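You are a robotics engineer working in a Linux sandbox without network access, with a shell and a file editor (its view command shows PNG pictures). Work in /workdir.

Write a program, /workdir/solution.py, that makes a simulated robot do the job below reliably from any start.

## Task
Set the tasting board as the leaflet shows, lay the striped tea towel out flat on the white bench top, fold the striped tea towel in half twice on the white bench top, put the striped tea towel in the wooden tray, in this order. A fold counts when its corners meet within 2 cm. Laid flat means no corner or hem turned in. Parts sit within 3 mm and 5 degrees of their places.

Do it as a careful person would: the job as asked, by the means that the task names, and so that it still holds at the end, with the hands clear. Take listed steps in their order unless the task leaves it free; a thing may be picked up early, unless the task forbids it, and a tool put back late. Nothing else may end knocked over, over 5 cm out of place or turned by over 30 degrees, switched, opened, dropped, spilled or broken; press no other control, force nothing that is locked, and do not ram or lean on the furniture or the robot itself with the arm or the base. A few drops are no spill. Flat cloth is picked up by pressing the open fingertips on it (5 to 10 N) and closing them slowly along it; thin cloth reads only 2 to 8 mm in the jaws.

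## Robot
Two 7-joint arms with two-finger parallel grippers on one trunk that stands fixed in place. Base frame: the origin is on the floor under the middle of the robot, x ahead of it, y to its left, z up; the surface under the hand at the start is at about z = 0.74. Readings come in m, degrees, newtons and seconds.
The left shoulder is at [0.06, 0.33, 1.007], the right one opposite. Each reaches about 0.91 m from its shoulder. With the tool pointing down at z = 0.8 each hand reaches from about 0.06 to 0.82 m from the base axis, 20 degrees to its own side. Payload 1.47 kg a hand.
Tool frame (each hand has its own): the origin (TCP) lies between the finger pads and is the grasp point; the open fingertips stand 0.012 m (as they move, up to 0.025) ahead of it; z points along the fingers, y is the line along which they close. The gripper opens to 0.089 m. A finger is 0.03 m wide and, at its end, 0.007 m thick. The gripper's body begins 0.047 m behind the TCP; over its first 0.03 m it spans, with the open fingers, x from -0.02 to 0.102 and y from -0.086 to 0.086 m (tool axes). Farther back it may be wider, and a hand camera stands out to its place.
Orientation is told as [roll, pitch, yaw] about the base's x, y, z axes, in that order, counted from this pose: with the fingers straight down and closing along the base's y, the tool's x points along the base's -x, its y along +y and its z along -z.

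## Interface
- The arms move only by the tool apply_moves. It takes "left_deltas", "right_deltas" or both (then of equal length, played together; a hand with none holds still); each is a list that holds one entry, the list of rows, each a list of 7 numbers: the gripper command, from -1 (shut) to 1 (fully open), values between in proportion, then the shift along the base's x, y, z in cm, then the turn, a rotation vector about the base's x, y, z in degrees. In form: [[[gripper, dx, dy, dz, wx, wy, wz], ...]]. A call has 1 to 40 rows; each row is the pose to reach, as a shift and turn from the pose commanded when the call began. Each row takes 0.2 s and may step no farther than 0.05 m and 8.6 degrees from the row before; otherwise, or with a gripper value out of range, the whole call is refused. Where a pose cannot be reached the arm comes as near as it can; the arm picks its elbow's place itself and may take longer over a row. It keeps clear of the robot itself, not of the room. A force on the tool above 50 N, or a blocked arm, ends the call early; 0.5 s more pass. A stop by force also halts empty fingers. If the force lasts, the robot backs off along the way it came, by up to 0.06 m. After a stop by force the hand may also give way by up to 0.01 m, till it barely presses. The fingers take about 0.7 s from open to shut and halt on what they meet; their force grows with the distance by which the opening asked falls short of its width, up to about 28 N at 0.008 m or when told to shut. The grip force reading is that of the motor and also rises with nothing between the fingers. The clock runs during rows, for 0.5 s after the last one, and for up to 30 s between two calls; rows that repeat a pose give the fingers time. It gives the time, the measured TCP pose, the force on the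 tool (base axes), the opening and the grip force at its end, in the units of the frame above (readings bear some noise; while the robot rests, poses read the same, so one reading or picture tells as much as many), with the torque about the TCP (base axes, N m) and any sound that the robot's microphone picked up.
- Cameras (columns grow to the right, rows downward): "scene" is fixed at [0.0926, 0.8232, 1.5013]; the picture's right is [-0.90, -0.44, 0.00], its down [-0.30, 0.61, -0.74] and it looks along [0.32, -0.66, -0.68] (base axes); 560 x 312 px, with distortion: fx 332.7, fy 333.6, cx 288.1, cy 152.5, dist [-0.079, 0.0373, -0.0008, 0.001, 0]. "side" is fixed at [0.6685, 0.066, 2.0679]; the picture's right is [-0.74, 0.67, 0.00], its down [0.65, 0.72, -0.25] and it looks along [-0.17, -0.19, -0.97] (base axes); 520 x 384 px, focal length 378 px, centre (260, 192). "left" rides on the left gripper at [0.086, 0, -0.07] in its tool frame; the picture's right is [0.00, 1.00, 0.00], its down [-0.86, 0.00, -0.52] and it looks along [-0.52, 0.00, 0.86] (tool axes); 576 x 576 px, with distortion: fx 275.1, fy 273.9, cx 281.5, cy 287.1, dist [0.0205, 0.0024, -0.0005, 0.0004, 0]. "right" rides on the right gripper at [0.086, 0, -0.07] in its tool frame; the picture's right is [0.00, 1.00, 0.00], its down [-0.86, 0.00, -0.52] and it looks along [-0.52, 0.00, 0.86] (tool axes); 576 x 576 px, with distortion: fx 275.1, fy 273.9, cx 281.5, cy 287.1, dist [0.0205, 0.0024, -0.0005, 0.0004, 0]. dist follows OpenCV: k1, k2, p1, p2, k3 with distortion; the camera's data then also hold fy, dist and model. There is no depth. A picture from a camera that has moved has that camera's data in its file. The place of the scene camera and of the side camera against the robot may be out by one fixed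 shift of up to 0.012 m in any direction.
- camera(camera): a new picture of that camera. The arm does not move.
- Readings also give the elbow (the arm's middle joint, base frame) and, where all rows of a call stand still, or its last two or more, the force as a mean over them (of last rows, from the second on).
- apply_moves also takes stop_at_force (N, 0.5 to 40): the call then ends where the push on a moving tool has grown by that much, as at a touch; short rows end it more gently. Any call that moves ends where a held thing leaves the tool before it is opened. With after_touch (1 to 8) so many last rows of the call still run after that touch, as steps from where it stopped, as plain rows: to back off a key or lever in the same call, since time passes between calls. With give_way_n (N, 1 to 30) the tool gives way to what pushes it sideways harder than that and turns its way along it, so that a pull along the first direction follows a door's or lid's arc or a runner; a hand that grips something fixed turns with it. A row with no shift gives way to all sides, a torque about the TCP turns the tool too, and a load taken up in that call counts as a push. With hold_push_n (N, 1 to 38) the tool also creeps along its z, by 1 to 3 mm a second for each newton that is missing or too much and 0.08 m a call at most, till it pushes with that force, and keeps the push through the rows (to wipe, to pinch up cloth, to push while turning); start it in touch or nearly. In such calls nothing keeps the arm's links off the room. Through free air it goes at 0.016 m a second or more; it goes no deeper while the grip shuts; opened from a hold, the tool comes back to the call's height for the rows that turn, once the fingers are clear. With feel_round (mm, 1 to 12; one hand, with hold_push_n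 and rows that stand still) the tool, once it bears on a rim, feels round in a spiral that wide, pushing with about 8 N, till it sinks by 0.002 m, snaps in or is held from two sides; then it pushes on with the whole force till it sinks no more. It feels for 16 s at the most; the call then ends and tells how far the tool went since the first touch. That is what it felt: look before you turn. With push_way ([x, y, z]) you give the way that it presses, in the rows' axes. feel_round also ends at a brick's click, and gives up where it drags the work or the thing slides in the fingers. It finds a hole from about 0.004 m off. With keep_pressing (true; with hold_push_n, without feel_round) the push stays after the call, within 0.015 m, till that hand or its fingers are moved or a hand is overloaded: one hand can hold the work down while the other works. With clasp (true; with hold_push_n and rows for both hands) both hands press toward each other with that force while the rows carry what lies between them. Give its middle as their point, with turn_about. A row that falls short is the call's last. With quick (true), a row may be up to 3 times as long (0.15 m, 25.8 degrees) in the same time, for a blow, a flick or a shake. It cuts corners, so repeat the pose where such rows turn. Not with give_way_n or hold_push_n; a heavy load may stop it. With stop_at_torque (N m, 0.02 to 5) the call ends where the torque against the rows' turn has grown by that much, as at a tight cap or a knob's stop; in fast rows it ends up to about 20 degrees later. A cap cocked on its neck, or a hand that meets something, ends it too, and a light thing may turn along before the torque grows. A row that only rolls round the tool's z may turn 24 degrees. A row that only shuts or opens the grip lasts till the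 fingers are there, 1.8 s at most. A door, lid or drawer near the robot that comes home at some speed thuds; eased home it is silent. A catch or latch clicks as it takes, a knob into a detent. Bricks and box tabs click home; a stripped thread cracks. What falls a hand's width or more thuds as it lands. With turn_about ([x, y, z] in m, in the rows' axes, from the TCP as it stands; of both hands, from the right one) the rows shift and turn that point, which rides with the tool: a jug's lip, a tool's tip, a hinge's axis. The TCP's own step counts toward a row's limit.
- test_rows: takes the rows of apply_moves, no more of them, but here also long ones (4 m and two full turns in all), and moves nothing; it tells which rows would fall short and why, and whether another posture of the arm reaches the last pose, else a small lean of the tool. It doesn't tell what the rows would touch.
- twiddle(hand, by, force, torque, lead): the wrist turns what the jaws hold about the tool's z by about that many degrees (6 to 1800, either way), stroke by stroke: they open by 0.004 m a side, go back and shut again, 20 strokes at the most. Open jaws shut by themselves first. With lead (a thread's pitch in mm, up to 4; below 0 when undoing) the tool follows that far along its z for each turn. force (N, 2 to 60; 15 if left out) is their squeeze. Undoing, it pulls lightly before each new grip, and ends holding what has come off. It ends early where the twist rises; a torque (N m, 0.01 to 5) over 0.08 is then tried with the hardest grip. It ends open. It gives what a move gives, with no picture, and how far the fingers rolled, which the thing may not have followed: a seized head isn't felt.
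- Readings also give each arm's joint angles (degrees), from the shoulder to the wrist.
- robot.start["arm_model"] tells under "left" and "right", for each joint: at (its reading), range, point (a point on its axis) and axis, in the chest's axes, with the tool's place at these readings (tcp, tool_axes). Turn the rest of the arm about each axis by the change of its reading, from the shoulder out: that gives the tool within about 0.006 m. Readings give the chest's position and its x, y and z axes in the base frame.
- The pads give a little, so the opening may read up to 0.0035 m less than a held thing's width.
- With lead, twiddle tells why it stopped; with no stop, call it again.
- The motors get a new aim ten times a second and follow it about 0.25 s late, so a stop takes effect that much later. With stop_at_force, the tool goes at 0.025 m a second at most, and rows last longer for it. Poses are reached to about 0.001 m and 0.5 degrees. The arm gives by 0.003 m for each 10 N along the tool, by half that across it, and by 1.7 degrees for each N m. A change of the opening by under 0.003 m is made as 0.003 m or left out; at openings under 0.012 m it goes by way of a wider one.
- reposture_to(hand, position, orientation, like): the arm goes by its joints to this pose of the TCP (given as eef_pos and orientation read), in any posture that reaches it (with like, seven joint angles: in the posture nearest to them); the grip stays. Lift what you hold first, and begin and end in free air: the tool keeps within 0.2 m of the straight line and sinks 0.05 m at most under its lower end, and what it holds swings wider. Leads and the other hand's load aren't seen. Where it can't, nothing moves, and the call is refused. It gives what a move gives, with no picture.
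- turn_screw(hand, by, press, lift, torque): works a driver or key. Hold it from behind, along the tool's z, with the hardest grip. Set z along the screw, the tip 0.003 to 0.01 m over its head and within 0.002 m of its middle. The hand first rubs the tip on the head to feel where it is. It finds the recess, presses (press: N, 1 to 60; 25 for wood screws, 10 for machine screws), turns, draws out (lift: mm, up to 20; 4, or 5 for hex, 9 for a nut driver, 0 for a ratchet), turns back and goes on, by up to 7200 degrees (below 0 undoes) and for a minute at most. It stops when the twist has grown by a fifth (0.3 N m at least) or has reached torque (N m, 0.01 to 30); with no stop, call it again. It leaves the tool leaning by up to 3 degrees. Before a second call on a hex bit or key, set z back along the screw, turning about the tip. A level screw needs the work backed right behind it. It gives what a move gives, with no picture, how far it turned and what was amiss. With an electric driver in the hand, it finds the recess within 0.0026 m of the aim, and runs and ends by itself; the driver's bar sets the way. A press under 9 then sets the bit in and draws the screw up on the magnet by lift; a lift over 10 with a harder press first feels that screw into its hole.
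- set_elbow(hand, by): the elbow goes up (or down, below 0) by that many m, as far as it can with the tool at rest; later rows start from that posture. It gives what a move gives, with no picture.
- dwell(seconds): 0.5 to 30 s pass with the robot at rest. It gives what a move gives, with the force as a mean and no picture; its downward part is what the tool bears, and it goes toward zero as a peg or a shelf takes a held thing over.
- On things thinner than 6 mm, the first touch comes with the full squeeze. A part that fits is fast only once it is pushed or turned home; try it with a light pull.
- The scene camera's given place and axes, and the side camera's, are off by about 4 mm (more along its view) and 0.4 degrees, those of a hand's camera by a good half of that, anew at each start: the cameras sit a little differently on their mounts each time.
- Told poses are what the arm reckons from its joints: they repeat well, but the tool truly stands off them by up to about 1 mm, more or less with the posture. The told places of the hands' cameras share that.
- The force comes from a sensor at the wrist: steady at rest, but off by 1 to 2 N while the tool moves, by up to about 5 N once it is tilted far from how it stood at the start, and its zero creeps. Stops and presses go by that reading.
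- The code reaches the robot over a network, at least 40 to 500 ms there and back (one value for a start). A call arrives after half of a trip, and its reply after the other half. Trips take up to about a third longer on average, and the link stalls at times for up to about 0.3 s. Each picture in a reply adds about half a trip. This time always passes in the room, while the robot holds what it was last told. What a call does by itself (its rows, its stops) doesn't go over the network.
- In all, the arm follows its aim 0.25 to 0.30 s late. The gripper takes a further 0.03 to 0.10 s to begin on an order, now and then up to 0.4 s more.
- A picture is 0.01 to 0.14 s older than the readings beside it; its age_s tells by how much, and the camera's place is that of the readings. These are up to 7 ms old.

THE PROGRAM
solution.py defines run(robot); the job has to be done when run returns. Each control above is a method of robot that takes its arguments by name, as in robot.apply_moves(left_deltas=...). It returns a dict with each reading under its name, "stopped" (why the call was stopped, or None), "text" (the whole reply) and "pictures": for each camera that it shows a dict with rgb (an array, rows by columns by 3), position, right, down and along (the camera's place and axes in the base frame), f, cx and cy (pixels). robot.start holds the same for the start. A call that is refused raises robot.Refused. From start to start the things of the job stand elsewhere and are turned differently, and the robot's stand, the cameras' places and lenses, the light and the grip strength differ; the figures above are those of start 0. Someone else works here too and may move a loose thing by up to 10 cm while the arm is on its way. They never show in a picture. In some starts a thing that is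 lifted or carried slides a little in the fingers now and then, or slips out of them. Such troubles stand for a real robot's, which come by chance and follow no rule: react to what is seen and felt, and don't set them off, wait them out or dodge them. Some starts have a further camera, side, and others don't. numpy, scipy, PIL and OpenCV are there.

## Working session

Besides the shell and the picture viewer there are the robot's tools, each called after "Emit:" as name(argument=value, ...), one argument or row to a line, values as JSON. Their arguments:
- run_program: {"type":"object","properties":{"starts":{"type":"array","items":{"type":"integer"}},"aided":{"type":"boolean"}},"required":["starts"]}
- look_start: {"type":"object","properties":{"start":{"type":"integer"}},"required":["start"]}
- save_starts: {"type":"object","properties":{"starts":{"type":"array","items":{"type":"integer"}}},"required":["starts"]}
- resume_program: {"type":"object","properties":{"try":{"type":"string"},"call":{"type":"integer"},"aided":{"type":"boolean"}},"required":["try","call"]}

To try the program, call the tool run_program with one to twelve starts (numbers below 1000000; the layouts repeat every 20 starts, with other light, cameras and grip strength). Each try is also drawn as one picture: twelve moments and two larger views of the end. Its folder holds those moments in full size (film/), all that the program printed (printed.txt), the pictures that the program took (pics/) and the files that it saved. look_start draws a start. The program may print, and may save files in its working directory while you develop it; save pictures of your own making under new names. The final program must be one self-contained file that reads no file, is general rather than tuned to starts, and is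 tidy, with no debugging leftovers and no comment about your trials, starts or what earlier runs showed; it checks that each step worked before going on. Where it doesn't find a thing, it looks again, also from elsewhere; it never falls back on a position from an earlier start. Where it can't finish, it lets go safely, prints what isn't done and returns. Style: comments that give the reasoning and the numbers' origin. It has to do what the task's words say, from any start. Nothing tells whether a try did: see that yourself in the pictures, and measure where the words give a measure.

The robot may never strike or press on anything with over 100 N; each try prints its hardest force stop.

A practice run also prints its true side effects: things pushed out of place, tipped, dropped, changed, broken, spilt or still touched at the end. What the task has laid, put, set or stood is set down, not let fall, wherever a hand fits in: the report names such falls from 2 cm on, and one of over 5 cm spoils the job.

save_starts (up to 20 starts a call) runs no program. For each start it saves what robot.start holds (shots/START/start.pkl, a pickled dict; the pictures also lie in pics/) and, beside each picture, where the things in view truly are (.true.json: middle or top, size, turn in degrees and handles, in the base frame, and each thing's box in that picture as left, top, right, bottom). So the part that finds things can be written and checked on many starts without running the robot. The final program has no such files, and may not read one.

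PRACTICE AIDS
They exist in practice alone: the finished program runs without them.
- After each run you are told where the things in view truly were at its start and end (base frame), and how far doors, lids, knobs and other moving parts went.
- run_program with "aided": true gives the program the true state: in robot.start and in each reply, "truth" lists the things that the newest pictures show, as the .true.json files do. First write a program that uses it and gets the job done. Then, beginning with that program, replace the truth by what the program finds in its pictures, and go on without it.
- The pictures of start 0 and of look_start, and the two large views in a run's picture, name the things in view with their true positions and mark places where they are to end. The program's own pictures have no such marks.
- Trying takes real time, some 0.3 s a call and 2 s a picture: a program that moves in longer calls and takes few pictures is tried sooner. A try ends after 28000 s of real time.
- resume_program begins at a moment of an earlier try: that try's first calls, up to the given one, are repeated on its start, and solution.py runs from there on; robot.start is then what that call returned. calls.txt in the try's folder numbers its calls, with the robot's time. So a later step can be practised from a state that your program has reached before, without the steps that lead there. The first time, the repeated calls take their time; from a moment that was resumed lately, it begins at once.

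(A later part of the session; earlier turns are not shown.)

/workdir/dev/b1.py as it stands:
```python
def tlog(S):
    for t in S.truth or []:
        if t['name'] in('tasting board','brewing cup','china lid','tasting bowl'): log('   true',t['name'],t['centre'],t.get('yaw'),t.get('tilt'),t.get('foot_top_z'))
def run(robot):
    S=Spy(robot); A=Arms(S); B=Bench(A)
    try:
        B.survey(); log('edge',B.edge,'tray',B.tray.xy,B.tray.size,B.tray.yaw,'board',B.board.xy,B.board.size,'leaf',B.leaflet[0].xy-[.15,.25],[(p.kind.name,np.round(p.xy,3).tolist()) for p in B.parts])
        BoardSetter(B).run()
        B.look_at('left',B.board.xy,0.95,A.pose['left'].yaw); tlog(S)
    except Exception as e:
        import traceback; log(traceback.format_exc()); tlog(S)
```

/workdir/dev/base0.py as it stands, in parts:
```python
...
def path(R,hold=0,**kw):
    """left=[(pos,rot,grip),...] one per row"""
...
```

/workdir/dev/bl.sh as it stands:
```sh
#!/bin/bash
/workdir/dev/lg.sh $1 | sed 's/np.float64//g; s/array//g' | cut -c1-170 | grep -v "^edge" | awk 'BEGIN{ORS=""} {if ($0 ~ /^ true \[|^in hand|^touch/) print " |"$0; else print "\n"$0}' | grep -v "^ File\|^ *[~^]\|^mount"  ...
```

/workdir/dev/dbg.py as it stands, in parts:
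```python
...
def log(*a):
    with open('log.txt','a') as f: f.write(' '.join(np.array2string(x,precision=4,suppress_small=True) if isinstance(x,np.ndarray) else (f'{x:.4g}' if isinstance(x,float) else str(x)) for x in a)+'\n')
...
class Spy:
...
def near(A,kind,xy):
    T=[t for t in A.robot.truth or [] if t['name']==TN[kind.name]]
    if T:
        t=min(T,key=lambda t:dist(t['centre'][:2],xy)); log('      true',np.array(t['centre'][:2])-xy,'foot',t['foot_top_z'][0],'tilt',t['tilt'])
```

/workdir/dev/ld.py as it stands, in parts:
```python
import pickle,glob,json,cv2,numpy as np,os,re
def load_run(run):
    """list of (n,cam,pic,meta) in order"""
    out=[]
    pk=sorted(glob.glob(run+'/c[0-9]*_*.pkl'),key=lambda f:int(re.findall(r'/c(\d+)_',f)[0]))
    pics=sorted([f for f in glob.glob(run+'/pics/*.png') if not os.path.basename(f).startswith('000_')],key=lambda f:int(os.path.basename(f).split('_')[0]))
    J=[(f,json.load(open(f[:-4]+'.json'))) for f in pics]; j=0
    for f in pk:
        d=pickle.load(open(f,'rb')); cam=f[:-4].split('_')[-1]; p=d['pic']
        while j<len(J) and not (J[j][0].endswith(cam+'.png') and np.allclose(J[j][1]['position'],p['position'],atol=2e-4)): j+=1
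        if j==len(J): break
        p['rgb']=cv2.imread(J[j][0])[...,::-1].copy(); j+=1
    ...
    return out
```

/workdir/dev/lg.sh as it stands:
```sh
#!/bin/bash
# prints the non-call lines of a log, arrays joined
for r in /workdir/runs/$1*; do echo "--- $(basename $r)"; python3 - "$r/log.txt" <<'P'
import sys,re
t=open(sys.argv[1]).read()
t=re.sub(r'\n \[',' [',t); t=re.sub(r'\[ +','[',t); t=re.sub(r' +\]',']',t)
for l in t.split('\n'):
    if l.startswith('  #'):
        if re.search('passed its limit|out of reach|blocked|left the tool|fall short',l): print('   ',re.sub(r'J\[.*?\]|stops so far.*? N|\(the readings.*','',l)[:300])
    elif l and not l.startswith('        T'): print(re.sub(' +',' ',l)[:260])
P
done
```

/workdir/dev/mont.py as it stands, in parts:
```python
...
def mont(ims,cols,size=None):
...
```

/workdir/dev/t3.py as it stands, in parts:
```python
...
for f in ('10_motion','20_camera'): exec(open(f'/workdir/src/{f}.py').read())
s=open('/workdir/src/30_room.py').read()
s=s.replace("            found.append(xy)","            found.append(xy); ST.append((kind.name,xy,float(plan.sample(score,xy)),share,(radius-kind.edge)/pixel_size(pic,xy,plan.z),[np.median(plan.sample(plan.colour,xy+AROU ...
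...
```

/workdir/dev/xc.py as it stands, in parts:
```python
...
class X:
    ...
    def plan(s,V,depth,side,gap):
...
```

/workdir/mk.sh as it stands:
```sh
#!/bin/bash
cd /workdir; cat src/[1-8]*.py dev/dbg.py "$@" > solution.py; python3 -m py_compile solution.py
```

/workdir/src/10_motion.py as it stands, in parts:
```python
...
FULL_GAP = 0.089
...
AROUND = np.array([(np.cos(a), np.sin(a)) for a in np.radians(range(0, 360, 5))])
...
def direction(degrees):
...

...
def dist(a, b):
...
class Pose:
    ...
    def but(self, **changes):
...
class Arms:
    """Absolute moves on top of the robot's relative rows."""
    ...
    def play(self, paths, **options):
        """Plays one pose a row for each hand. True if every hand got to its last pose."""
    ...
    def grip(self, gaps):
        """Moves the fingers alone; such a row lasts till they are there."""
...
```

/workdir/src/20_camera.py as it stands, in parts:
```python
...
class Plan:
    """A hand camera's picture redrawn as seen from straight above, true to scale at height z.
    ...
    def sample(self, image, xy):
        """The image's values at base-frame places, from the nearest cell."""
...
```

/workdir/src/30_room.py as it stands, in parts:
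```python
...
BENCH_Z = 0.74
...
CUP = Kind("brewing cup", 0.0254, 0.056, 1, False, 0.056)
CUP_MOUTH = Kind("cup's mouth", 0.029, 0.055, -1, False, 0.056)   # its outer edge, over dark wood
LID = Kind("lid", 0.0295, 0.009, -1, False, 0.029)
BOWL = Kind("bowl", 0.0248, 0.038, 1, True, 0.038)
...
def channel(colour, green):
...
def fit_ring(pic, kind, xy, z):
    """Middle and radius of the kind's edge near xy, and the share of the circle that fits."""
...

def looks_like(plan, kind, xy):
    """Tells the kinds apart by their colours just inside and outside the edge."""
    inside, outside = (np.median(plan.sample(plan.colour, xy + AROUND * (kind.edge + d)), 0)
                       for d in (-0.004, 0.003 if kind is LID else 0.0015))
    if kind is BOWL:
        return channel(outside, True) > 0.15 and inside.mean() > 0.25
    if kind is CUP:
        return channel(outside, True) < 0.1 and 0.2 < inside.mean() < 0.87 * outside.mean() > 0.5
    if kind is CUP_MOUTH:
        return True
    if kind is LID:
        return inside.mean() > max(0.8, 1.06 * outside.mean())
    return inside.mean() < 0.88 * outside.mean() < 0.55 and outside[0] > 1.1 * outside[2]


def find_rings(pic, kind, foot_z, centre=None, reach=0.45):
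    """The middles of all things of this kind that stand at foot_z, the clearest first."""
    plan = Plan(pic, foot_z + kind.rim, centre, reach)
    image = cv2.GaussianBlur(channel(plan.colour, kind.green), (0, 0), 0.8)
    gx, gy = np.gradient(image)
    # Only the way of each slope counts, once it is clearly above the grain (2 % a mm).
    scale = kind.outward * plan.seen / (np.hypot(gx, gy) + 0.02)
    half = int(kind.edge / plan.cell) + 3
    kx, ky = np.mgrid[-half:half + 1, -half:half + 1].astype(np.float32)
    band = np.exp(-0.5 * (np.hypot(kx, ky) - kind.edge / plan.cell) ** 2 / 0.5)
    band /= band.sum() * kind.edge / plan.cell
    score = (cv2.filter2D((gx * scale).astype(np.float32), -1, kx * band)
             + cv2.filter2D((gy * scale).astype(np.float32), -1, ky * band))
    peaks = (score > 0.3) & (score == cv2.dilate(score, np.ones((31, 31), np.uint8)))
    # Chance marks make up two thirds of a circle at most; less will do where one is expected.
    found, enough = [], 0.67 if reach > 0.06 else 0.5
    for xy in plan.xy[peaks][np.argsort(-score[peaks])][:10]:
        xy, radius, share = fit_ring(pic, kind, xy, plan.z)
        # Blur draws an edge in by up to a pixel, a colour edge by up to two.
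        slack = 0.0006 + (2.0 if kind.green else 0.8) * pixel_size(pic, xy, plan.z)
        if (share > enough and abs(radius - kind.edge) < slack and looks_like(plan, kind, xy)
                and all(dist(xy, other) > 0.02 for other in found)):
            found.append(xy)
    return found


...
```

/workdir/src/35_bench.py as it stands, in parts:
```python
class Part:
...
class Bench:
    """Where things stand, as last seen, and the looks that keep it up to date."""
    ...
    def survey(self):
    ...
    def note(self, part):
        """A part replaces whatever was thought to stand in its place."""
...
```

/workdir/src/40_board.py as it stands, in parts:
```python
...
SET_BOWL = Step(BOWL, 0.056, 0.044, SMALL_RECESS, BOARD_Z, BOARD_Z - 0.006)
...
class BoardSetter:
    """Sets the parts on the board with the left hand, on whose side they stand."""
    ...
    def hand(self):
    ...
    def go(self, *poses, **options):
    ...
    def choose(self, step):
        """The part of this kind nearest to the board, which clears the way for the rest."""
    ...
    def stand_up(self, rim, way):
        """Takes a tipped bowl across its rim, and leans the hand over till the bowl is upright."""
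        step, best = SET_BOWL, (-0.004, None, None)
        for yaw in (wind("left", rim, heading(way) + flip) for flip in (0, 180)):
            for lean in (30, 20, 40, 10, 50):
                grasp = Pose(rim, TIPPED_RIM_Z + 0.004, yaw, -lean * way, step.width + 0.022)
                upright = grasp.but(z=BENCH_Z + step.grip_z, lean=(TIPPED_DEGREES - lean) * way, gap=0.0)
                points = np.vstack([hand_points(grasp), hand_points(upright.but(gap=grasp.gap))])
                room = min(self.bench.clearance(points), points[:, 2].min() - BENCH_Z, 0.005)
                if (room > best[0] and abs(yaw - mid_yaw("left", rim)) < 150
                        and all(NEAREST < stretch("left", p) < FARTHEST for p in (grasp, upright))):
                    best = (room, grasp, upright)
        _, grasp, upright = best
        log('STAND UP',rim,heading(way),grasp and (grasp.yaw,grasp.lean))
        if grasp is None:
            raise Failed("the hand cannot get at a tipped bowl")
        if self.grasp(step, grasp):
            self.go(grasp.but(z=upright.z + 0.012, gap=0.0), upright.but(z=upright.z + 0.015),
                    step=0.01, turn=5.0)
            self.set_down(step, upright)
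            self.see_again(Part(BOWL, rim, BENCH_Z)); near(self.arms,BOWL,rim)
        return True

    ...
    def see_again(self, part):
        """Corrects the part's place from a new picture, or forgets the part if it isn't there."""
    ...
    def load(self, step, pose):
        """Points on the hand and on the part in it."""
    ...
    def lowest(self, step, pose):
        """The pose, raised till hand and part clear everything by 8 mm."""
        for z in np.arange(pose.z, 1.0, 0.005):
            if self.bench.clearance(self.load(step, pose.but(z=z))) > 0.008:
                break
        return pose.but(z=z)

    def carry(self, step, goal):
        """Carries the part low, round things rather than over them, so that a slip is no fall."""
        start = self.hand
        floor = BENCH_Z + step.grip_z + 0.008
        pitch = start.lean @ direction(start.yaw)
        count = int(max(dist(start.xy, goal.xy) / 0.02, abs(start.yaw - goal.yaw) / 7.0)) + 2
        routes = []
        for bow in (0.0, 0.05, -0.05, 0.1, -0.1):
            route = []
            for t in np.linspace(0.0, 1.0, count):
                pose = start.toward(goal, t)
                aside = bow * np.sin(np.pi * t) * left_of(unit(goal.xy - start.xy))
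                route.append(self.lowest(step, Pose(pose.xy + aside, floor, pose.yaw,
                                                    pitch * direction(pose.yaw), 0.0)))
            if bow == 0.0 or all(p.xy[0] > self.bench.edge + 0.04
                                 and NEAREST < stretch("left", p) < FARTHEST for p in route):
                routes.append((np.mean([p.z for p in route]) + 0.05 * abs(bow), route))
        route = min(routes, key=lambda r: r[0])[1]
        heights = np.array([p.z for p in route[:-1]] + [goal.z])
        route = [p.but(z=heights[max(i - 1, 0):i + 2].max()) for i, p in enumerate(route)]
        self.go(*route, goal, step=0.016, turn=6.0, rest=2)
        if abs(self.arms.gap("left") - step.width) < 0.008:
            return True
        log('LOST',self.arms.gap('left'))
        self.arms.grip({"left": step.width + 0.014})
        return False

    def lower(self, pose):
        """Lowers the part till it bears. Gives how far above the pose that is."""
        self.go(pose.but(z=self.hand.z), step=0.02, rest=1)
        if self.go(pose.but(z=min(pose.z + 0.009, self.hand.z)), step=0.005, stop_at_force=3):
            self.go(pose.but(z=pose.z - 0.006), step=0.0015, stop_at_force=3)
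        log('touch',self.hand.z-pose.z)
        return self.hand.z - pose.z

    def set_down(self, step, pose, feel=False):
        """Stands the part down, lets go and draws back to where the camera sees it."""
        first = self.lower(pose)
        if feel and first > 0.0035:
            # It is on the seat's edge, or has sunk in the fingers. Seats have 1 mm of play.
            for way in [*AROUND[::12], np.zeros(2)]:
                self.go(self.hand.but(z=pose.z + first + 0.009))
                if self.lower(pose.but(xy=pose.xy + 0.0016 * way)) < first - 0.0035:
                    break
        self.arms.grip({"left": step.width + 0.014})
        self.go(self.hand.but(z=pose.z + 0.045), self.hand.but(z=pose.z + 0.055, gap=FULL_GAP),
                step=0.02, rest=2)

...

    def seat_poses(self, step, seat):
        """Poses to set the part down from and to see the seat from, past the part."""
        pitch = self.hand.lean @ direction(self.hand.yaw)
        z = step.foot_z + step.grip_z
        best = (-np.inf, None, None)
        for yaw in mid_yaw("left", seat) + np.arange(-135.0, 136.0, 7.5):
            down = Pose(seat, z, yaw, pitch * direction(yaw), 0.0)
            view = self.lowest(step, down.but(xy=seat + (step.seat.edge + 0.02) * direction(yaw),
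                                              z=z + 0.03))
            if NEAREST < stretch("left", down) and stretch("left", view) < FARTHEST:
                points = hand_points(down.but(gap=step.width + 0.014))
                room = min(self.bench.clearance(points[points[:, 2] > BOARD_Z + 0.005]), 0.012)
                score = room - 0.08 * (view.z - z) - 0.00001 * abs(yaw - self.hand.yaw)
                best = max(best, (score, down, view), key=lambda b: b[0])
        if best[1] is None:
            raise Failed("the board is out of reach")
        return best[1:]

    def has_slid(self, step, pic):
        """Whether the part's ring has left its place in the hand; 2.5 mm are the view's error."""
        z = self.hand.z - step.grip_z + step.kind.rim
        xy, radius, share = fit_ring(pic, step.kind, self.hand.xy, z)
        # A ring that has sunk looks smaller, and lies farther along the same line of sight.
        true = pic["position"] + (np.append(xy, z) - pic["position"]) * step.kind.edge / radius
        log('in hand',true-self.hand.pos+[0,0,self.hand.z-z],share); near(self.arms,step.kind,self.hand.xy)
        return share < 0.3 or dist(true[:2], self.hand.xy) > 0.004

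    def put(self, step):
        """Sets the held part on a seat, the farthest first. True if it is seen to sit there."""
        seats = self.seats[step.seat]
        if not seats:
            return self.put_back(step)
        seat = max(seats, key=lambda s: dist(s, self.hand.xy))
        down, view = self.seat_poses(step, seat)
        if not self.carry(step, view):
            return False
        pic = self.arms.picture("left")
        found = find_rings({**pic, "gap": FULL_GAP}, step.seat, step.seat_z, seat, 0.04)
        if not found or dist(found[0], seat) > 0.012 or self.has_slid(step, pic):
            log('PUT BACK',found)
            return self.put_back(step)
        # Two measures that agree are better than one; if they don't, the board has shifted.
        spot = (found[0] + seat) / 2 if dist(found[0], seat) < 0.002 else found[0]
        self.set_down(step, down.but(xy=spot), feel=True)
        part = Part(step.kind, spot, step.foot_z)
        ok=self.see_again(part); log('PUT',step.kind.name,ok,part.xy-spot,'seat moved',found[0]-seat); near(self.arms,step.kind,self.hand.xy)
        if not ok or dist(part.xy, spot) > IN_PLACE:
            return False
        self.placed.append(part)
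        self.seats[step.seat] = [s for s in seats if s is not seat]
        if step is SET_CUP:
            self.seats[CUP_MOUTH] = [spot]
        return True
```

```bash
cd /workdir && python3 - <<'P'
import sys; sys.path.insert(0,'dev')
from ld import *
from mont import mont
for f in ('10_motion','20_camera','30_room'): exec(open(f'/workdir/src/{f}.py').read())
fix=lambda p:{**p,**{k:np.array(p[k],float) for k in ("position","right","down","along")},'gap':0.089}
ims=[]
for run,ns in (('021_start914',(31,)),('021_start711',(23,24,25,26,27,28,48))):
  for n,cam,p,d in load_run('runs/'+run):
    if n in ns:
        ims.append(p['rgb'][:420,:,::-1].copy()); p=fix(p)
        if n==31:
            c=np.array([0.384,0.382]); xy,r,sh=fit_ring(p,LID,c,0.749); plan=Plan(p,0.749,xy,0.05)
            print(xy,r,sh,[np.round(np.median(plan.sample(plan.colour,xy+AROUND*(LID.edge+d)),0).mean(),2) for d in (-0.012,-0.009,-0.004,-0.002,0.003)])
cv2.imwrite('v/a.jpg',mont(ims,3))
P
```

```text
[0.38351762 0.37951821] 0.02958114462880141 1.0 [np.float32(0.86), np.float32(0.79), np.float32(0.78), np.float32(0.79), np.float32(0.58)]
```

View /workdir/v/a.jpg

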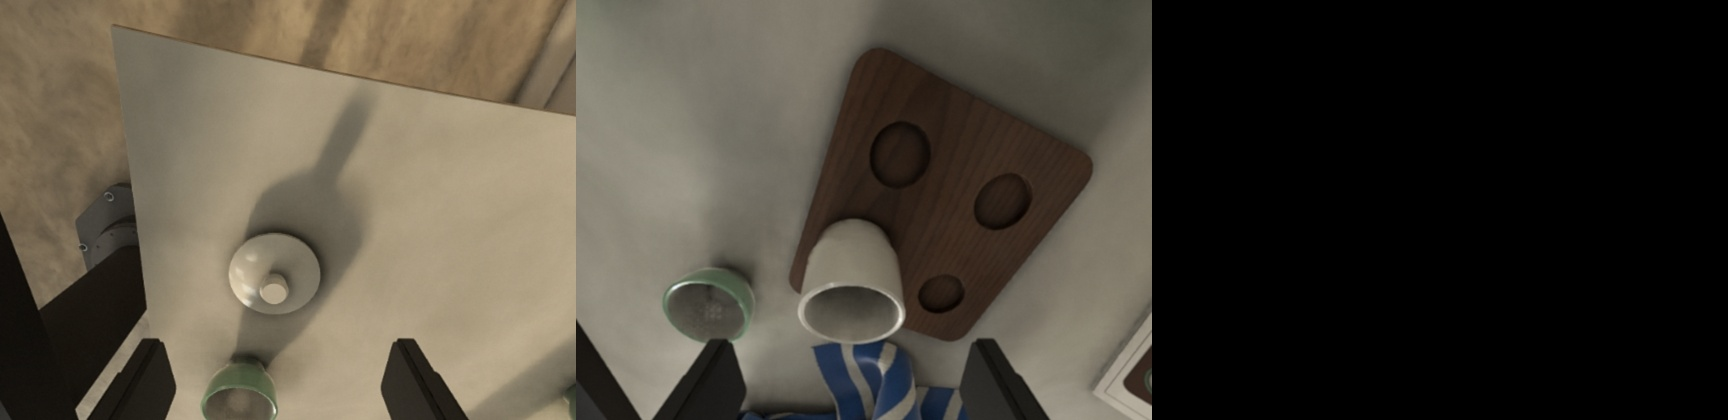

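```bash
cd /workdir && python3 - <<'P'
s=open('src/30_room.py').read()
def rep(a,b):
    global s
    assert a in s, a
    s=s.replace(a,b)
a=s.index('def looks_like'); b=s.index('def find_rings')
s=s[:a]+'''def looks_like(plan, kind, xy):
    """Tells the kinds apart by their colours on circles inside and outside the edge."""
    def colour(out):
        return np.median(plan.sample(plan.colour, xy + AROUND * (kind.edge + out)), 0)

    inside, outside = colour(-0.004), colour(0.0015)
    if kind is BOWL:      # a green rim
        return channel(outside, True) > 0.15 and inside.mean() > 0.25
    if kind is CUP:       # a white rim round a shaded hollow
        return channel(outside, True) < 0.1 and 0.2 < inside.mean() < 0.87 * outside.mean() > 0.5
    if kind is LID:       # a white disc with no hollow
        return colour(-0.009).mean() > max(0.6, 0.8 * colour(-0.002).mean(), 1.06 * colour(0.003).mean())
    if kind is CUP_MOUTH:
        return inside.mean() > outside.mean()
    return inside.mean() < 0.88 * outside.mean() < 0.55 and outside[0] > 1.1 * outside[2]   # wood


'''+s[b:]
rep('''        if (share > enough and abs(radius - kind.edge) < slack and looks_like(plan, kind, xy)
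                and all(dist(xy, other) > 0.02 for other in found)):''','''        if (share > enough and abs(radius - kind.edge) < slack
                and (expected and share > 0.8 or looks_like(plan, kind, xy))
                and all(dist(xy, other) > 0.02 for other in found)):''')
rep("    found, enough = [], 0.67 if reach > 0.06 else 0.5\n","    expected = reach < 0.06\n    found, enough = [], 0.5 if expected else 0.67\n")
open('src/30_room.py','w').write(s)
s=open('src/40_board.py').read()
a=s.index('    def has_slid'); b=s.index('    def put(self')
s=s[:a]+s[b:]
a=s.index('    def set_down(self'); b=s.index('    def seat_poses')
s=s[:a]+'''    def feel_in(self, pose):
        """Lowers the part into its seat, which has 1 mm of play. Gives how high it stays."""
        first = self.lower(pose)
        if 0.0035 < first < 0.009:   # on the seat's edge, unless it has sunk in the fingers
            for way in AROUND[::12]:
                self.go(self.hand.but(z=pose.z + first + 0.009))
                if self.lower(pose.but(xy=pose.xy + 0.0016 * way)) < 0.0035:
                    break
        return self.hand.z - pose.z

    def let_go(self, step, part):
        """Opens and draws back to where the camera sees the part. True if it does."""
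        self.arms.grip({"left": step.width + 0.014})
        z = part.foot_z + step.grip_z
        self.go(self.hand.but(z=z + 0.045), self.hand.but(z=z + 0.055, gap=FULL_GAP), step=0.02, rest=2)
        return self.see_again(part)

    def put_back(self, step, sunk=0.0):
        """Stands the held part where it was taken from the bench."""
        held = step._replace(grip_z=step.grip_z + sunk)
        pitch = self.hand.lean @ direction(self.hand.yaw)
        pose = self.taken_at.but(z=BENCH_Z + held.grip_z, lean=pitch * direction(self.taken_at.yaw), gap=0.0)
        self.go(self.lowest(held, self.hand), step=0.01)
        if self.carry(held, self.lowest(held, pose.but(z=pose.z + 0.012))):
            self.lower(pose)
            self.let_go(step, Part(step.kind, pose.xy, BENCH_Z))

'''+s[b:]
rep('''            self.set_down(step, upright)
            self.see_again(Part(BOWL, rim, BENCH_Z)); near(self.arms,BOWL,rim)''','''            self.lower(upright)
            self.let_go(step, Part(BOWL, rim, BENCH_Z)); near(self.arms,BOWL,rim)''')
rep("pose.but(z=pose.z - 0.006), step=0.0015","pose.but(z=pose.z - 0.01), step=0.0015")
rep(" or self.has_slid(step, pic):",":")
rep('''        self.set_down(step, down.but(xy=spot), feel=True)
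        part = Part(step.kind, spot, step.foot_z)
        ok=self.see_again(part);''','''        too_high = self.feel_in(down.but(xy=spot))
        if too_high > 0.0035:
            log('TOO HIGH'); near(self.arms,step.kind,self.hand.xy)
            return self.put_back(step, too_high)
        part = Part(step.kind, spot, step.foot_z)
        ok=self.let_go(step, part);''')
rep('''everything by 8 mm."""''','''everything by 11 mm."""''')
rep("self.load(step, pose.but(z=z))) > 0.008","self.load(step, pose.but(z=z))) > 0.011")
rep('''        self.go(*route, goal, step=0.016, turn=6.0, rest=2)
''','''        self.go(*route, goal, step=0.016, turn=6.0, rest=2)
''')
open('src/40_board.py','w').write(s)
P
python3 dev/t3.py | cut -c1-80; ./mk.sh dev/b1.py
```

```text
('bowl', True) 67 sc[0.28 0.38 0.66 0.74 0.82] sh[0.68 0.79 0.97 1.   1.  ] dr[-
('brewing cup', False) 3 sc[0.5  0.51 0.55 0.59 0.6 ] sh[0.72 0.72 0.74 0.81 0.8
('brewing cup', True) 21 sc[0.47 0.53 0.75 0.86 0.89] sh[0.72 0.86 0.99 1.   1. 
('large recess', True) 34 sc[0.49 0.79 0.83 0.86 0.88] sh[0.83 0.94 1.   1.   1.
('lid', True) 17 sc[0.46 0.61 0.81 0.85 0.86] sh[0.79 0.92 1.   1.   1.  ] dr[-0
('small recess', False) 1 sc[0.38 0.38 0.38 0.38 0.38] sh[0.74 0.74 0.74 0.74 0.
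('small recess', True) 100 sc[0.31 0.79 0.84 0.87 0.89] sh[0.69 0.93 1.   1.   1
```

Emit:
run_program(
  starts=[711,914,1116,1217,1318,1419,1500,1601],
  aided=true,
)

```text
start 711: the program ran to its end; ended at 190 s after 90 calls; force stops 0; side effects: none; picture: runs/022_start711/film.png
truly, at the start (base frame, m): tasting board middle [0.476, 0.075, 0.749], turned 69.0 degrees; brewing cup middle [0.426, 0.249, 0.768], turned -165.0 degrees; china lid middle [0.294, 0.354, 0.754], turned 112.0 degrees; tasting bowl middle [0.55, 0.217, 0.759], turned -93.0 degrees; tasting bowl middle [0.308, 0.215, 0.759], turned 86.0 degrees; tasting bowl middle [0.332, 0.025, 0.759], turned -89.0 degrees; striped tea towel middle [0.419, -0.139, 0.757], its own corners [[0.329, -0.134, 0.741], [0.412, -0.163, 0.741], [0.549, -0.087, 0.741], [0.391, -0.041, 0.741]], 24% lying open; white bench top top [0.546, -0.16, 0.74], turned -90.0 degrees; towel tray top [0.386, -0.52, 0.745], turned -90.0 degrees; wooden tray middle [0.386, -0.52, 0.752], turned -90.0 degrees; leaflet middle [0.771, 0.112, 0.873], turned -92.0 degrees
truly, at the end (base frame, m): tasting board middle [0.476, 0.075, 0.749], turned 69.0 degrees; brewing cup middle [0.431, 0.054, 0.779], turned -166.0 degrees; china lid middle [0.43, 0.054, 0.814], turned 113.0 degrees; tasting bowl middle [0.495, 0.029, 0.771], turned -123.0 degrees; tasting bowl middle [0.456, 0.121, 0.771], turned -179.0 degrees; tasting bowl middle [0.521, 0.096, 0.771], turned -89.0 degrees; striped tea towel middle [0.419, -0.139, 0.757], its own corners [[0.329, -0.134, 0.741], [0.412, -0.163, 0.741], [0.549, -0.087, 0.741], [0.391, -0.041, 0.741]], 24% lying open; towel tray top [0.386, -0.52,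 0.745], turned -90.0 degrees; leaflet middle [0.771, 0.112, 0.873], turned -92.0 degrees; wooden tray middle [0.386, -0.52, 0.752], turned -90.0 degrees

start 914: the program ran to its end; ended at 142 s after 86 calls; force stops 0; side effects: none; picture: runs/022_start914/film.png
truly, at the start (base frame, m): tasting board middle [0.574, 0.12, 0.749], turned -62.0 degrees; brewing cup middle [0.542, 0.282, 0.768], turned 51.0 degrees; china lid middle [0.384, 0.382, 0.754], turned -15.0 degrees; tasting bowl middle [0.373, 0.283, 0.759], turned 93.0 degrees; tasting bowl middle [0.666, 0.305, 0.759], turned 22.0 degrees; tasting bowl middle [0.397, -0.005, 0.759], turned -37.0 degrees; striped tea towel middle [0.534, -0.127, 0.759], its own corners [[0.448, -0.13, 0.741], [0.516, -0.167, 0.741], [0.669, -0.044, 0.741], [0.539, -0.015, 0.742]], 23% lying open; white bench top top [0.646, -0.11, 0.74], turned -90.0 degrees; towel tray top [0.486, -0.47, 0.745], turned -90.0 degrees; wooden tray middle [0.486, -0.47, 0.752], turned -90.0 degrees
truly, at the end (base frame, m): tasting board middle [0.574, 0.12, 0.749], turned -62.0 degrees; brewing cup middle [0.588, 0.168, 0.779], turned 43.0 degrees; china lid middle [0.588, 0.169, 0.814], turned -23.0 degrees; tasting bowl middle [0.526, 0.135, 0.771], turned -4.0 degrees; tasting bowl middle [0.56, 0.072, 0.771], turned -2.0 degrees; tasting bowl middle [0.622, 0.105, 0.771], turned -52.0 degrees; striped tea towel middle [0.538, -0.126, 0.758], its own corners [[0.448, -0.13, 0.741], [0.516, -0.167, 0.741], [0.685, -0.052, 0.741], [0.573, -0.008, 0.742]], 23% lying open; white bench top top [0.646, -0.11, 0.74], turned -90.0 degrees; towel tray top [0.486, -0.47, 0.745], turned -90.0 degrees;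 leaflet middle [0.854, 0.217, 0.873], turned -90.0 degrees; wooden tray middle [0.486, -0.47, 0.752], turned -90.0 degrees

start 1116: the program ran to its end; ended at 144 s after 90 calls; force stops 0; side effects: none; picture: runs/022_start1116/film.png
truly, at the start (base frame, m): tasting board middle [0.664, 0.19, 0.749], turned -94.0 degrees; brewing cup middle [0.501, 0.327, 0.768], turned 172.0 degrees; china lid middle [0.704, 0.349, 0.754], turned 131.0 degrees; tasting bowl middle [0.535, 0.245, 0.759], turned -81.0 degrees; tasting bowl middle [0.493, 0.027, 0.759], turned -93.0 degrees; tasting bowl middle [0.415, 0.299, 0.759], turned 15.0 degrees; striped tea towel middle [0.647, -0.098, 0.757], its own corners [[0.556, -0.059, 0.741], [0.605, -0.127, 0.741], [0.768, -0.07, 0.741], [0.711, 0.008, 0.741]], 24% lying open; white bench top top [0.696, -0.11, 0.74], turned -90.0 degrees; towel tray top [0.536, -0.47, 0.745], turned -90.0 degrees; wooden tray middle [0.536, -0.47, 0.752], turned -90.0 degrees
truly, at the end (base frame, m): tasting board middle [0.663, 0.19, 0.749], turned -94.0 degrees; brewing cup middle [0.701, 0.223, 0.779], turned 171.0 degrees; china lid middle [0.7, 0.222, 0.814], turned 127.0 degrees; tasting bowl middle [0.695, 0.151, 0.771], turned -4.0 degrees; tasting bowl middle [0.631, 0.228, 0.771], turned -121.0 degrees; tasting bowl middle [0.626, 0.156, 0.771], turned 26.0 degrees; striped tea towel middle [0.647, -0.098, 0.757], its own corners [[0.556, -0.059, 0.741], [0.605, -0.127, 0.741], [0.768, -0.07, 0.741], [0.711, 0.008, 0.741]], 24% lying open; white bench top top [0.696, -0.11, 0.74], turned -90.0 degrees; towel tray top [0.536, -0.47, 0.745], turned -90.0 degrees; leaflet middle [0.917, 0.16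, 0.873], turned -89.0 degrees; wooden tray middle [0.536, -0.47, 0.752], turned -90.0 degrees

start 1217: the program ran to its end; ended at 153 s after 86 calls; force stops 0; side effects: none; picture: runs/022_start1217/film.png
truly, at the start (base frame, m): tasting board middle [0.591, 0.163, 0.749], turned -52.0 degrees; brewing cup middle [0.32, 0.247, 0.768], turned 129.0 degrees; china lid middle [0.374, 0.398, 0.754], turned -143.0 degrees; tasting bowl middle [0.568, 0.366, 0.759], turned -45.0 degrees; tasting bowl middle [0.547, 0.469, 0.759], turned 90.0 degrees; tasting bowl middle [0.402, 0.068, 0.759], turned -79.0 degrees; striped tea towel middle [0.546, -0.079, 0.759], its own corners [[0.454, -0.07, 0.741], [0.518, -0.122, 0.741], [0.644, -0.033, 0.749], [0.539, -0.071, 0.769]], 22% lying open; white bench top top [0.646, -0.06, 0.74], turned -90.0 degrees; towel tray top [0.486, -0.42, 0.745], turned -90.0 degrees; wooden tray middle [0.486, -0.42, 0.752], turned -90.0 degrees; leaflet middle [0.858, 0.259, 0.873], turned -89.0 degrees
truly, at the end (base frame, m): tasting board middle [0.591, 0.163, 0.749], turned -52.0 degrees; brewing cup middle [0.596, 0.212, 0.779], turned 127.0 degrees; china lid middle [0.597, 0.212, 0.814], turned -145.0 degrees; tasting bowl middle [0.585, 0.112, 0.771], turned -41.0 degrees; tasting bowl middle [0.541, 0.169, 0.771], turned 11.0 degrees; tasting bowl middle [0.641, 0.155, 0.771], turned -96.0 degrees; striped tea towel middle [0.552, -0.076, 0.758], its own corners [[0.454, -0.07, 0.741], [0.518, -0.122, 0.741], [0.656, -0.03, 0.753], [0.532, -0.04, 0.766]], 25% lying open; white bench top top [0.646, -0.06, 0.74], turned -90.0 degrees; towel tray top [0.486, -0.42, 0.745], turned -90.0 degrees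; leaflet middle [0.858, 0.259, 0.873], turned -89.0 degrees; wooden tray middle [0.486, -0.42, 0.752], turned -90.0 degrees

start 1318: the program ran to its end; ended at 145 s after 86 calls; force stops 0; side effects: none; picture: runs/022_start1318/film.png
truly, at the start (base frame, m): tasting board middle [0.503, 0.227, 0.749], turned -136.0 degrees; brewing cup middle [0.421, 0.39, 0.768], turned -24.0 degrees; china lid middle [0.303, 0.38, 0.754], turned -175.0 degrees; tasting bowl middle [0.287, 0.04, 0.759], turned -82.0 degrees; tasting bowl middle [0.589, 0.411, 0.759], turned 178.0 degrees; tasting bowl middle [0.253, 0.223, 0.759], turned -89.0 degrees; striped tea towel middle [0.394, -0.056, 0.755], its own corners [[0.299, -0.063, 0.741], [0.381, -0.094, 0.741], [0.497, 0.015, 0.741], [0.384, 0.078, 0.741]], 28% lying open; white bench top top [0.546, -0.06, 0.74], turned -90.0 degrees; towel tray top [0.386, -0.42, 0.745], turned -90.0 degrees; leaflet middle [0.754, 0.171, 0.873], turned -92.0 degrees; wooden tray middle [0.386, -0.42, 0.752], turned -90.0 degrees
truly, at the end (base frame, m): tasting board middle [0.503, 0.226, 0.749], turned -136.0 degrees; brewing cup middle [0.553, 0.226, 0.779], turned -23.0 degrees; china lid middle [0.554, 0.226, 0.814], turned -176.0 degrees; tasting bowl middle [0.452, 0.226, 0.771], turned -60.0 degrees; tasting bowl middle [0.502, 0.176, 0.771], turned 113.0 degrees; tasting bowl middle [0.505, 0.276, 0.771], turned -180.0 degrees; striped tea towel middle [0.394, -0.056, 0.755], its own corners [[0.299, -0.063, 0.741], [0.381, -0.094, 0.741], [0.497, 0.015, 0.741], [0.384, 0.078, 0.741]], 28% lying open; white bench top top [0.546, -0.06, 0.74], turned -90.0 degrees; towel tray top [0.386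, -0.42, 0.745], turned -90.0 degrees; leaflet middle [0.754, 0.171, 0.873], turned -92.0 degrees; wooden tray middle [0.386, -0.42, 0.752], turned -90.0 degrees

start 1419: the program ran to its end; ended at 151 s after 91 calls; force stops 0; side effects: none; picture: runs/022_start1419/film.png
truly, at the start (base frame, m): tasting board middle [0.615, 0.078, 0.749], turned -97.0 degrees; brewing cup middle [0.622, 0.325, 0.768], turned -157.0 degrees; china lid middle [0.429, 0.086, 0.754], turned -5.0 degrees; tasting bowl middle [0.535, 0.297, 0.759], turned 84.0 degrees; tasting bowl middle [0.34, 0.216, 0.759], turned -118.0 degrees; tasting bowl middle [0.401, 0.007, 0.759], turned -92.0 degrees; striped tea towel middle [0.562, -0.127, 0.757], its own corners [[0.456, -0.129, 0.741], [0.541, -0.148, 0.741], [0.654, -0.046, 0.741], [0.643, -0.097, 0.784]], 23% lying open; white bench top top [0.646, -0.16, 0.74], turned -90.0 degrees; towel tray top [0.486, -0.52, 0.745], turned -90.0 degrees
truly, at the end (base frame, m): tasting board middle [0.615, 0.078, 0.749], turned -97.0 degrees; brewing cup middle [0.655, 0.109, 0.779], turned -152.0 degrees; china lid middle [0.655, 0.11, 0.814], turned -6.0 degrees; tasting bowl middle [0.576, 0.046, 0.771], turned 37.0 degrees; tasting bowl middle [0.585, 0.117, 0.771], turned -151.0 degrees; tasting bowl middle [0.646, 0.038, 0.771], turned -90.0 degrees; striped tea towel middle [0.563, -0.124, 0.755], its own corners [[0.456, -0.129, 0.741], [0.541, -0.148, 0.741], [0.654, -0.046, 0.741], [0.638, 0.007, 0.762]], 26% lying open; white bench top top [0.646, -0.16, 0.74], turned -90.0 degrees; towel tray top [0.486, -0.52, 0.745], turned -90.0 degrees; leaflet middle [0.858, 0.112, 0.873], turned -83.0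 degrees; wooden tray middle [0.486, -0.52, 0.752], turned -90.0 degrees

start 1500: the program ran to its end; ended at 152 s after 90 calls; force stops 0; side effects: none; picture: runs/022_start1500/film.png
truly, at the start (base frame, m): tasting board middle [0.501, 0.073, 0.749], turned 26.0 degrees; brewing cup middle [0.514, 0.37, 0.768], turned 99.0 degrees; china lid middle [0.496, 0.254, 0.754], turned 95.0 degrees; tasting bowl middle [0.343, 0.229, 0.759], turned -60.0 degrees; tasting bowl middle [0.247, 0.19, 0.759], turned -71.0 degrees; tasting bowl middle [0.342, 0.011, 0.759], turned 95.0 degrees; striped tea towel middle [0.503, -0.167, 0.758], its own corners [[0.417, -0.168, 0.741], [0.482, -0.193, 0.741], [0.578, -0.112, 0.741], [0.514, -0.115, 0.744]], 22% lying open; white bench top top [0.546, -0.16, 0.74], turned -90.0 degrees; towel tray top [0.386, -0.52, 0.745], turned -90.0 degrees; leaflet middle [0.743, 0.142, 0.873], turned -90.0 degrees; wooden tray middle [0.386, -0.52, 0.752], turned -90.0 degrees
truly, at the end (base frame, m): tasting board middle [0.5, 0.073, 0.749], turned 26.0 degrees; brewing cup middle [0.452, 0.088, 0.779], turned 103.0 degrees; china lid middle [0.452, 0.088, 0.814], turned 96.0 degrees; tasting bowl middle [0.483, 0.026, 0.771], turned -78.0 degrees; tasting bowl middle [0.517, 0.119, 0.771], turned 99.0 degrees; tasting bowl middle [0.548, 0.057, 0.771], turned 114.0 degrees; striped tea towel middle [0.503, -0.167, 0.758], its own corners [[0.417, -0.168, 0.741], [0.482, -0.193, 0.741], [0.578, -0.112, 0.741], [0.514, -0.115, 0.744]], 22% lying open; towel tray top [0.386, -0.52, 0.745], turned -90.0 degrees; leaflet middle [0.743, 0.142, 0.873], turned -90.0 degrees; wooden tray middle [0.386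, -0.52, 0.752], turned -90.0 degrees

start 1601: the program ran to its end; ended at 165 s after 91 calls; force stops 0; side effects: none; picture: runs/022_start1601/film.png
truly, at the start (base frame, m): tasting board middle [0.505, 0.132, 0.749], turned -46.0 degrees; brewing cup middle [0.336, 0.132, 0.768], turned 135.0 degrees; china lid middle [0.234, 0.358, 0.754], turned -179.0 degrees; tasting bowl middle [0.438, 0.343, 0.759], turned 151.0 degrees; tasting bowl middle [0.344, 0.368, 0.759], turned 130.0 degrees; tasting bowl middle [0.338, 0.269, 0.759], turned -158.0 degrees; striped tea towel middle [0.433, -0.199, 0.756], its own corners [[0.332, -0.192, 0.741], [0.423, -0.214, 0.741], [0.531, -0.133, 0.741], [0.419, -0.15, 0.752]], 24% lying open; white bench top top [0.546, -0.16, 0.74], turned -90.0 degrees; towel tray top [0.386, -0.52, 0.745], turned -90.0 degrees; leaflet middle [0.742, 0.129, 0.873], turned -88.0 degrees; wooden tray middle [0.386, -0.52, 0.752], turned -90.0 degrees
truly, at the end (base frame, m): tasting board middle [0.505, 0.132, 0.749], turned -46.0 degrees; brewing cup middle [0.505, 0.182, 0.779], turned 138.0 degrees; china lid middle [0.505, 0.182, 0.814], turned 169.0 degrees; tasting bowl middle [0.504, 0.082, 0.771], turned 142.0 degrees; tasting bowl middle [0.555, 0.131, 0.771], turned -102.0 degrees; tasting bowl middle [0.454, 0.134, 0.771], turned 173.0 degrees; striped tea towel middle [0.433, -0.199, 0.756], its own corners [[0.332, -0.192, 0.741], [0.423, -0.214, 0.741], [0.531, -0.133, 0.741], [0.419, -0.15, 0.752]], 24% lying open; white bench top top [0.546, -0.16, 0.74], turned -90.0 degrees; towel tray top [0.386, -0.52, 0.745], turned -90.0 degrees; leaflet middle [0.742, 0.129, 0.873], turned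 -88.0 degrees; wooden tray middle [0.386, -0.52, 0.752], turned -90.0 degrees
```

```bash
cd /workdir && for s in 711 1116 1419 1500 1601; do dev/bl.sh 022_start$s | grep -o "touch 0.00[3-9][0-9]*\|touch 0.01[0-9]*\|LOST\|MISSED\|TOO HIGH\|PUT BACK\|False" | tr '\n' ' '; echo $s; done; sed -n 60,70p runs/020_start711/calls.txt | cut -c1-120; cat > dev/b2.py <<'P'
def run(robot):
    S=Spy(robot); A=Arms(S); B=Bench(A)
    try:
        B.survey(); D=BoardSetter(B); B.note(Part(CUP,np.array([0.431,0.054]),0.751)); B.parts=[p for p in B.parts if p.kind is not LID]+[Part(LID,np.array([0.431,0.054]),0.8)]
        log([(p.kind.name,np.round(p.xy,3).tolist()) for p in B.parts])
        D.choose(SET_BOWL)
        log([(p.kind.name,np.round(p.xy,3).tolist()) for p in B.parts]); tlog(S)
    except Exception as e:
        import traceback; log(traceback.format_exc()); tlog(S)
P
./mk.sh dev/b2.py
```

```text
touch 0.0048 711
1116
1419
touch 0.0045 1500
1601
60 130.8 s apply_moves
61 132.9 s apply_moves
62 135.7 s apply_moves
63 137.3 s apply_moves
64 139.4 s apply_moves
65 139.9 s camera
66 141.7 s apply_moves
67 144.7 s apply_moves
68 145.1 s camera
69 146.9 s apply_moves
70 149.7 s apply_moves
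```

Emit:
resume_program(
  try="020_start711",
  call=52,
  aided=true,
)

```text
start 711: the program crashed; ended at 194 s after 38 calls; force stops 0; side effects: none; picture: runs/023_start711/film.png
truly, at the start (base frame, m): tasting board middle [0.476, 0.075, 0.749], turned 69.0 degrees; brewing cup middle [0.426, 0.249, 0.768], turned -165.0 degrees; china lid middle [0.294, 0.354, 0.754], turned 112.0 degrees; tasting bowl middle [0.55, 0.217, 0.759], turned -93.0 degrees; tasting bowl middle [0.308, 0.215, 0.759], turned 86.0 degrees; tasting bowl middle [0.332, 0.025, 0.759], turned -89.0 degrees; striped tea towel middle [0.419, -0.139, 0.757], its own corners [[0.329, -0.134, 0.741], [0.412, -0.163, 0.741], [0.549, -0.087, 0.741], [0.391, -0.041, 0.741]], 24% lying open; white bench top top [0.546, -0.16, 0.74], turned -90.0 degrees; towel tray top [0.386, -0.52, 0.745], turned -90.0 degrees; wooden tray middle [0.386, -0.52, 0.752], turned -90.0 degrees; leaflet middle [0.771, 0.112, 0.873], turned -92.0 degrees
truly, at the end (base frame, m): tasting board middle [0.476, 0.075, 0.749], turned 69.0 degrees; brewing cup middle [0.431, 0.054, 0.779], turned -166.0 degrees; china lid middle [0.43, 0.054, 0.814], turned 115.0 degrees; tasting bowl middle [0.55, 0.217, 0.759], turned -93.0 degrees; tasting bowl middle [0.308, 0.215, 0.759], turned 86.0 degrees; tasting bowl middle [0.278, 0.061, 0.759], turned 37.0 degrees; striped tea towel middle [0.419, -0.139, 0.757], its own corners [[0.329, -0.134, 0.741], [0.412, -0.163, 0.741], [0.549, -0.087, 0.741], [0.391, -0.041, 0.741]], 24% lying open; white bench top top [0.546, -0.16, 0.74], turned -90.0 degrees; towel tray top [0.386, -0.52, 0.745], turned -90.0 degrees; wooden tray middle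 [0.386, -0.52, 0.752], turned -90.0 degrees
Traceback (most recent call last):
  File "solution.py", line 1139, in run
    log([(p.kind.name,np.round(p.xy,3).tolist()) for p in B.parts]); tlog(S)
                                                                     ^^^^
NameError: name 'tlog' is not defined. Did you mean: 'log'?

During handling of the above exception, another exception occurred:

Traceback (most recent call last):
  File "solution.py", line 1141, in run
    import traceback; log(traceback.format_exc()); tlog(S)
                                                   ^^^^
NameError: name 'tlog' is not defined. Did you mean: 'log'?
```

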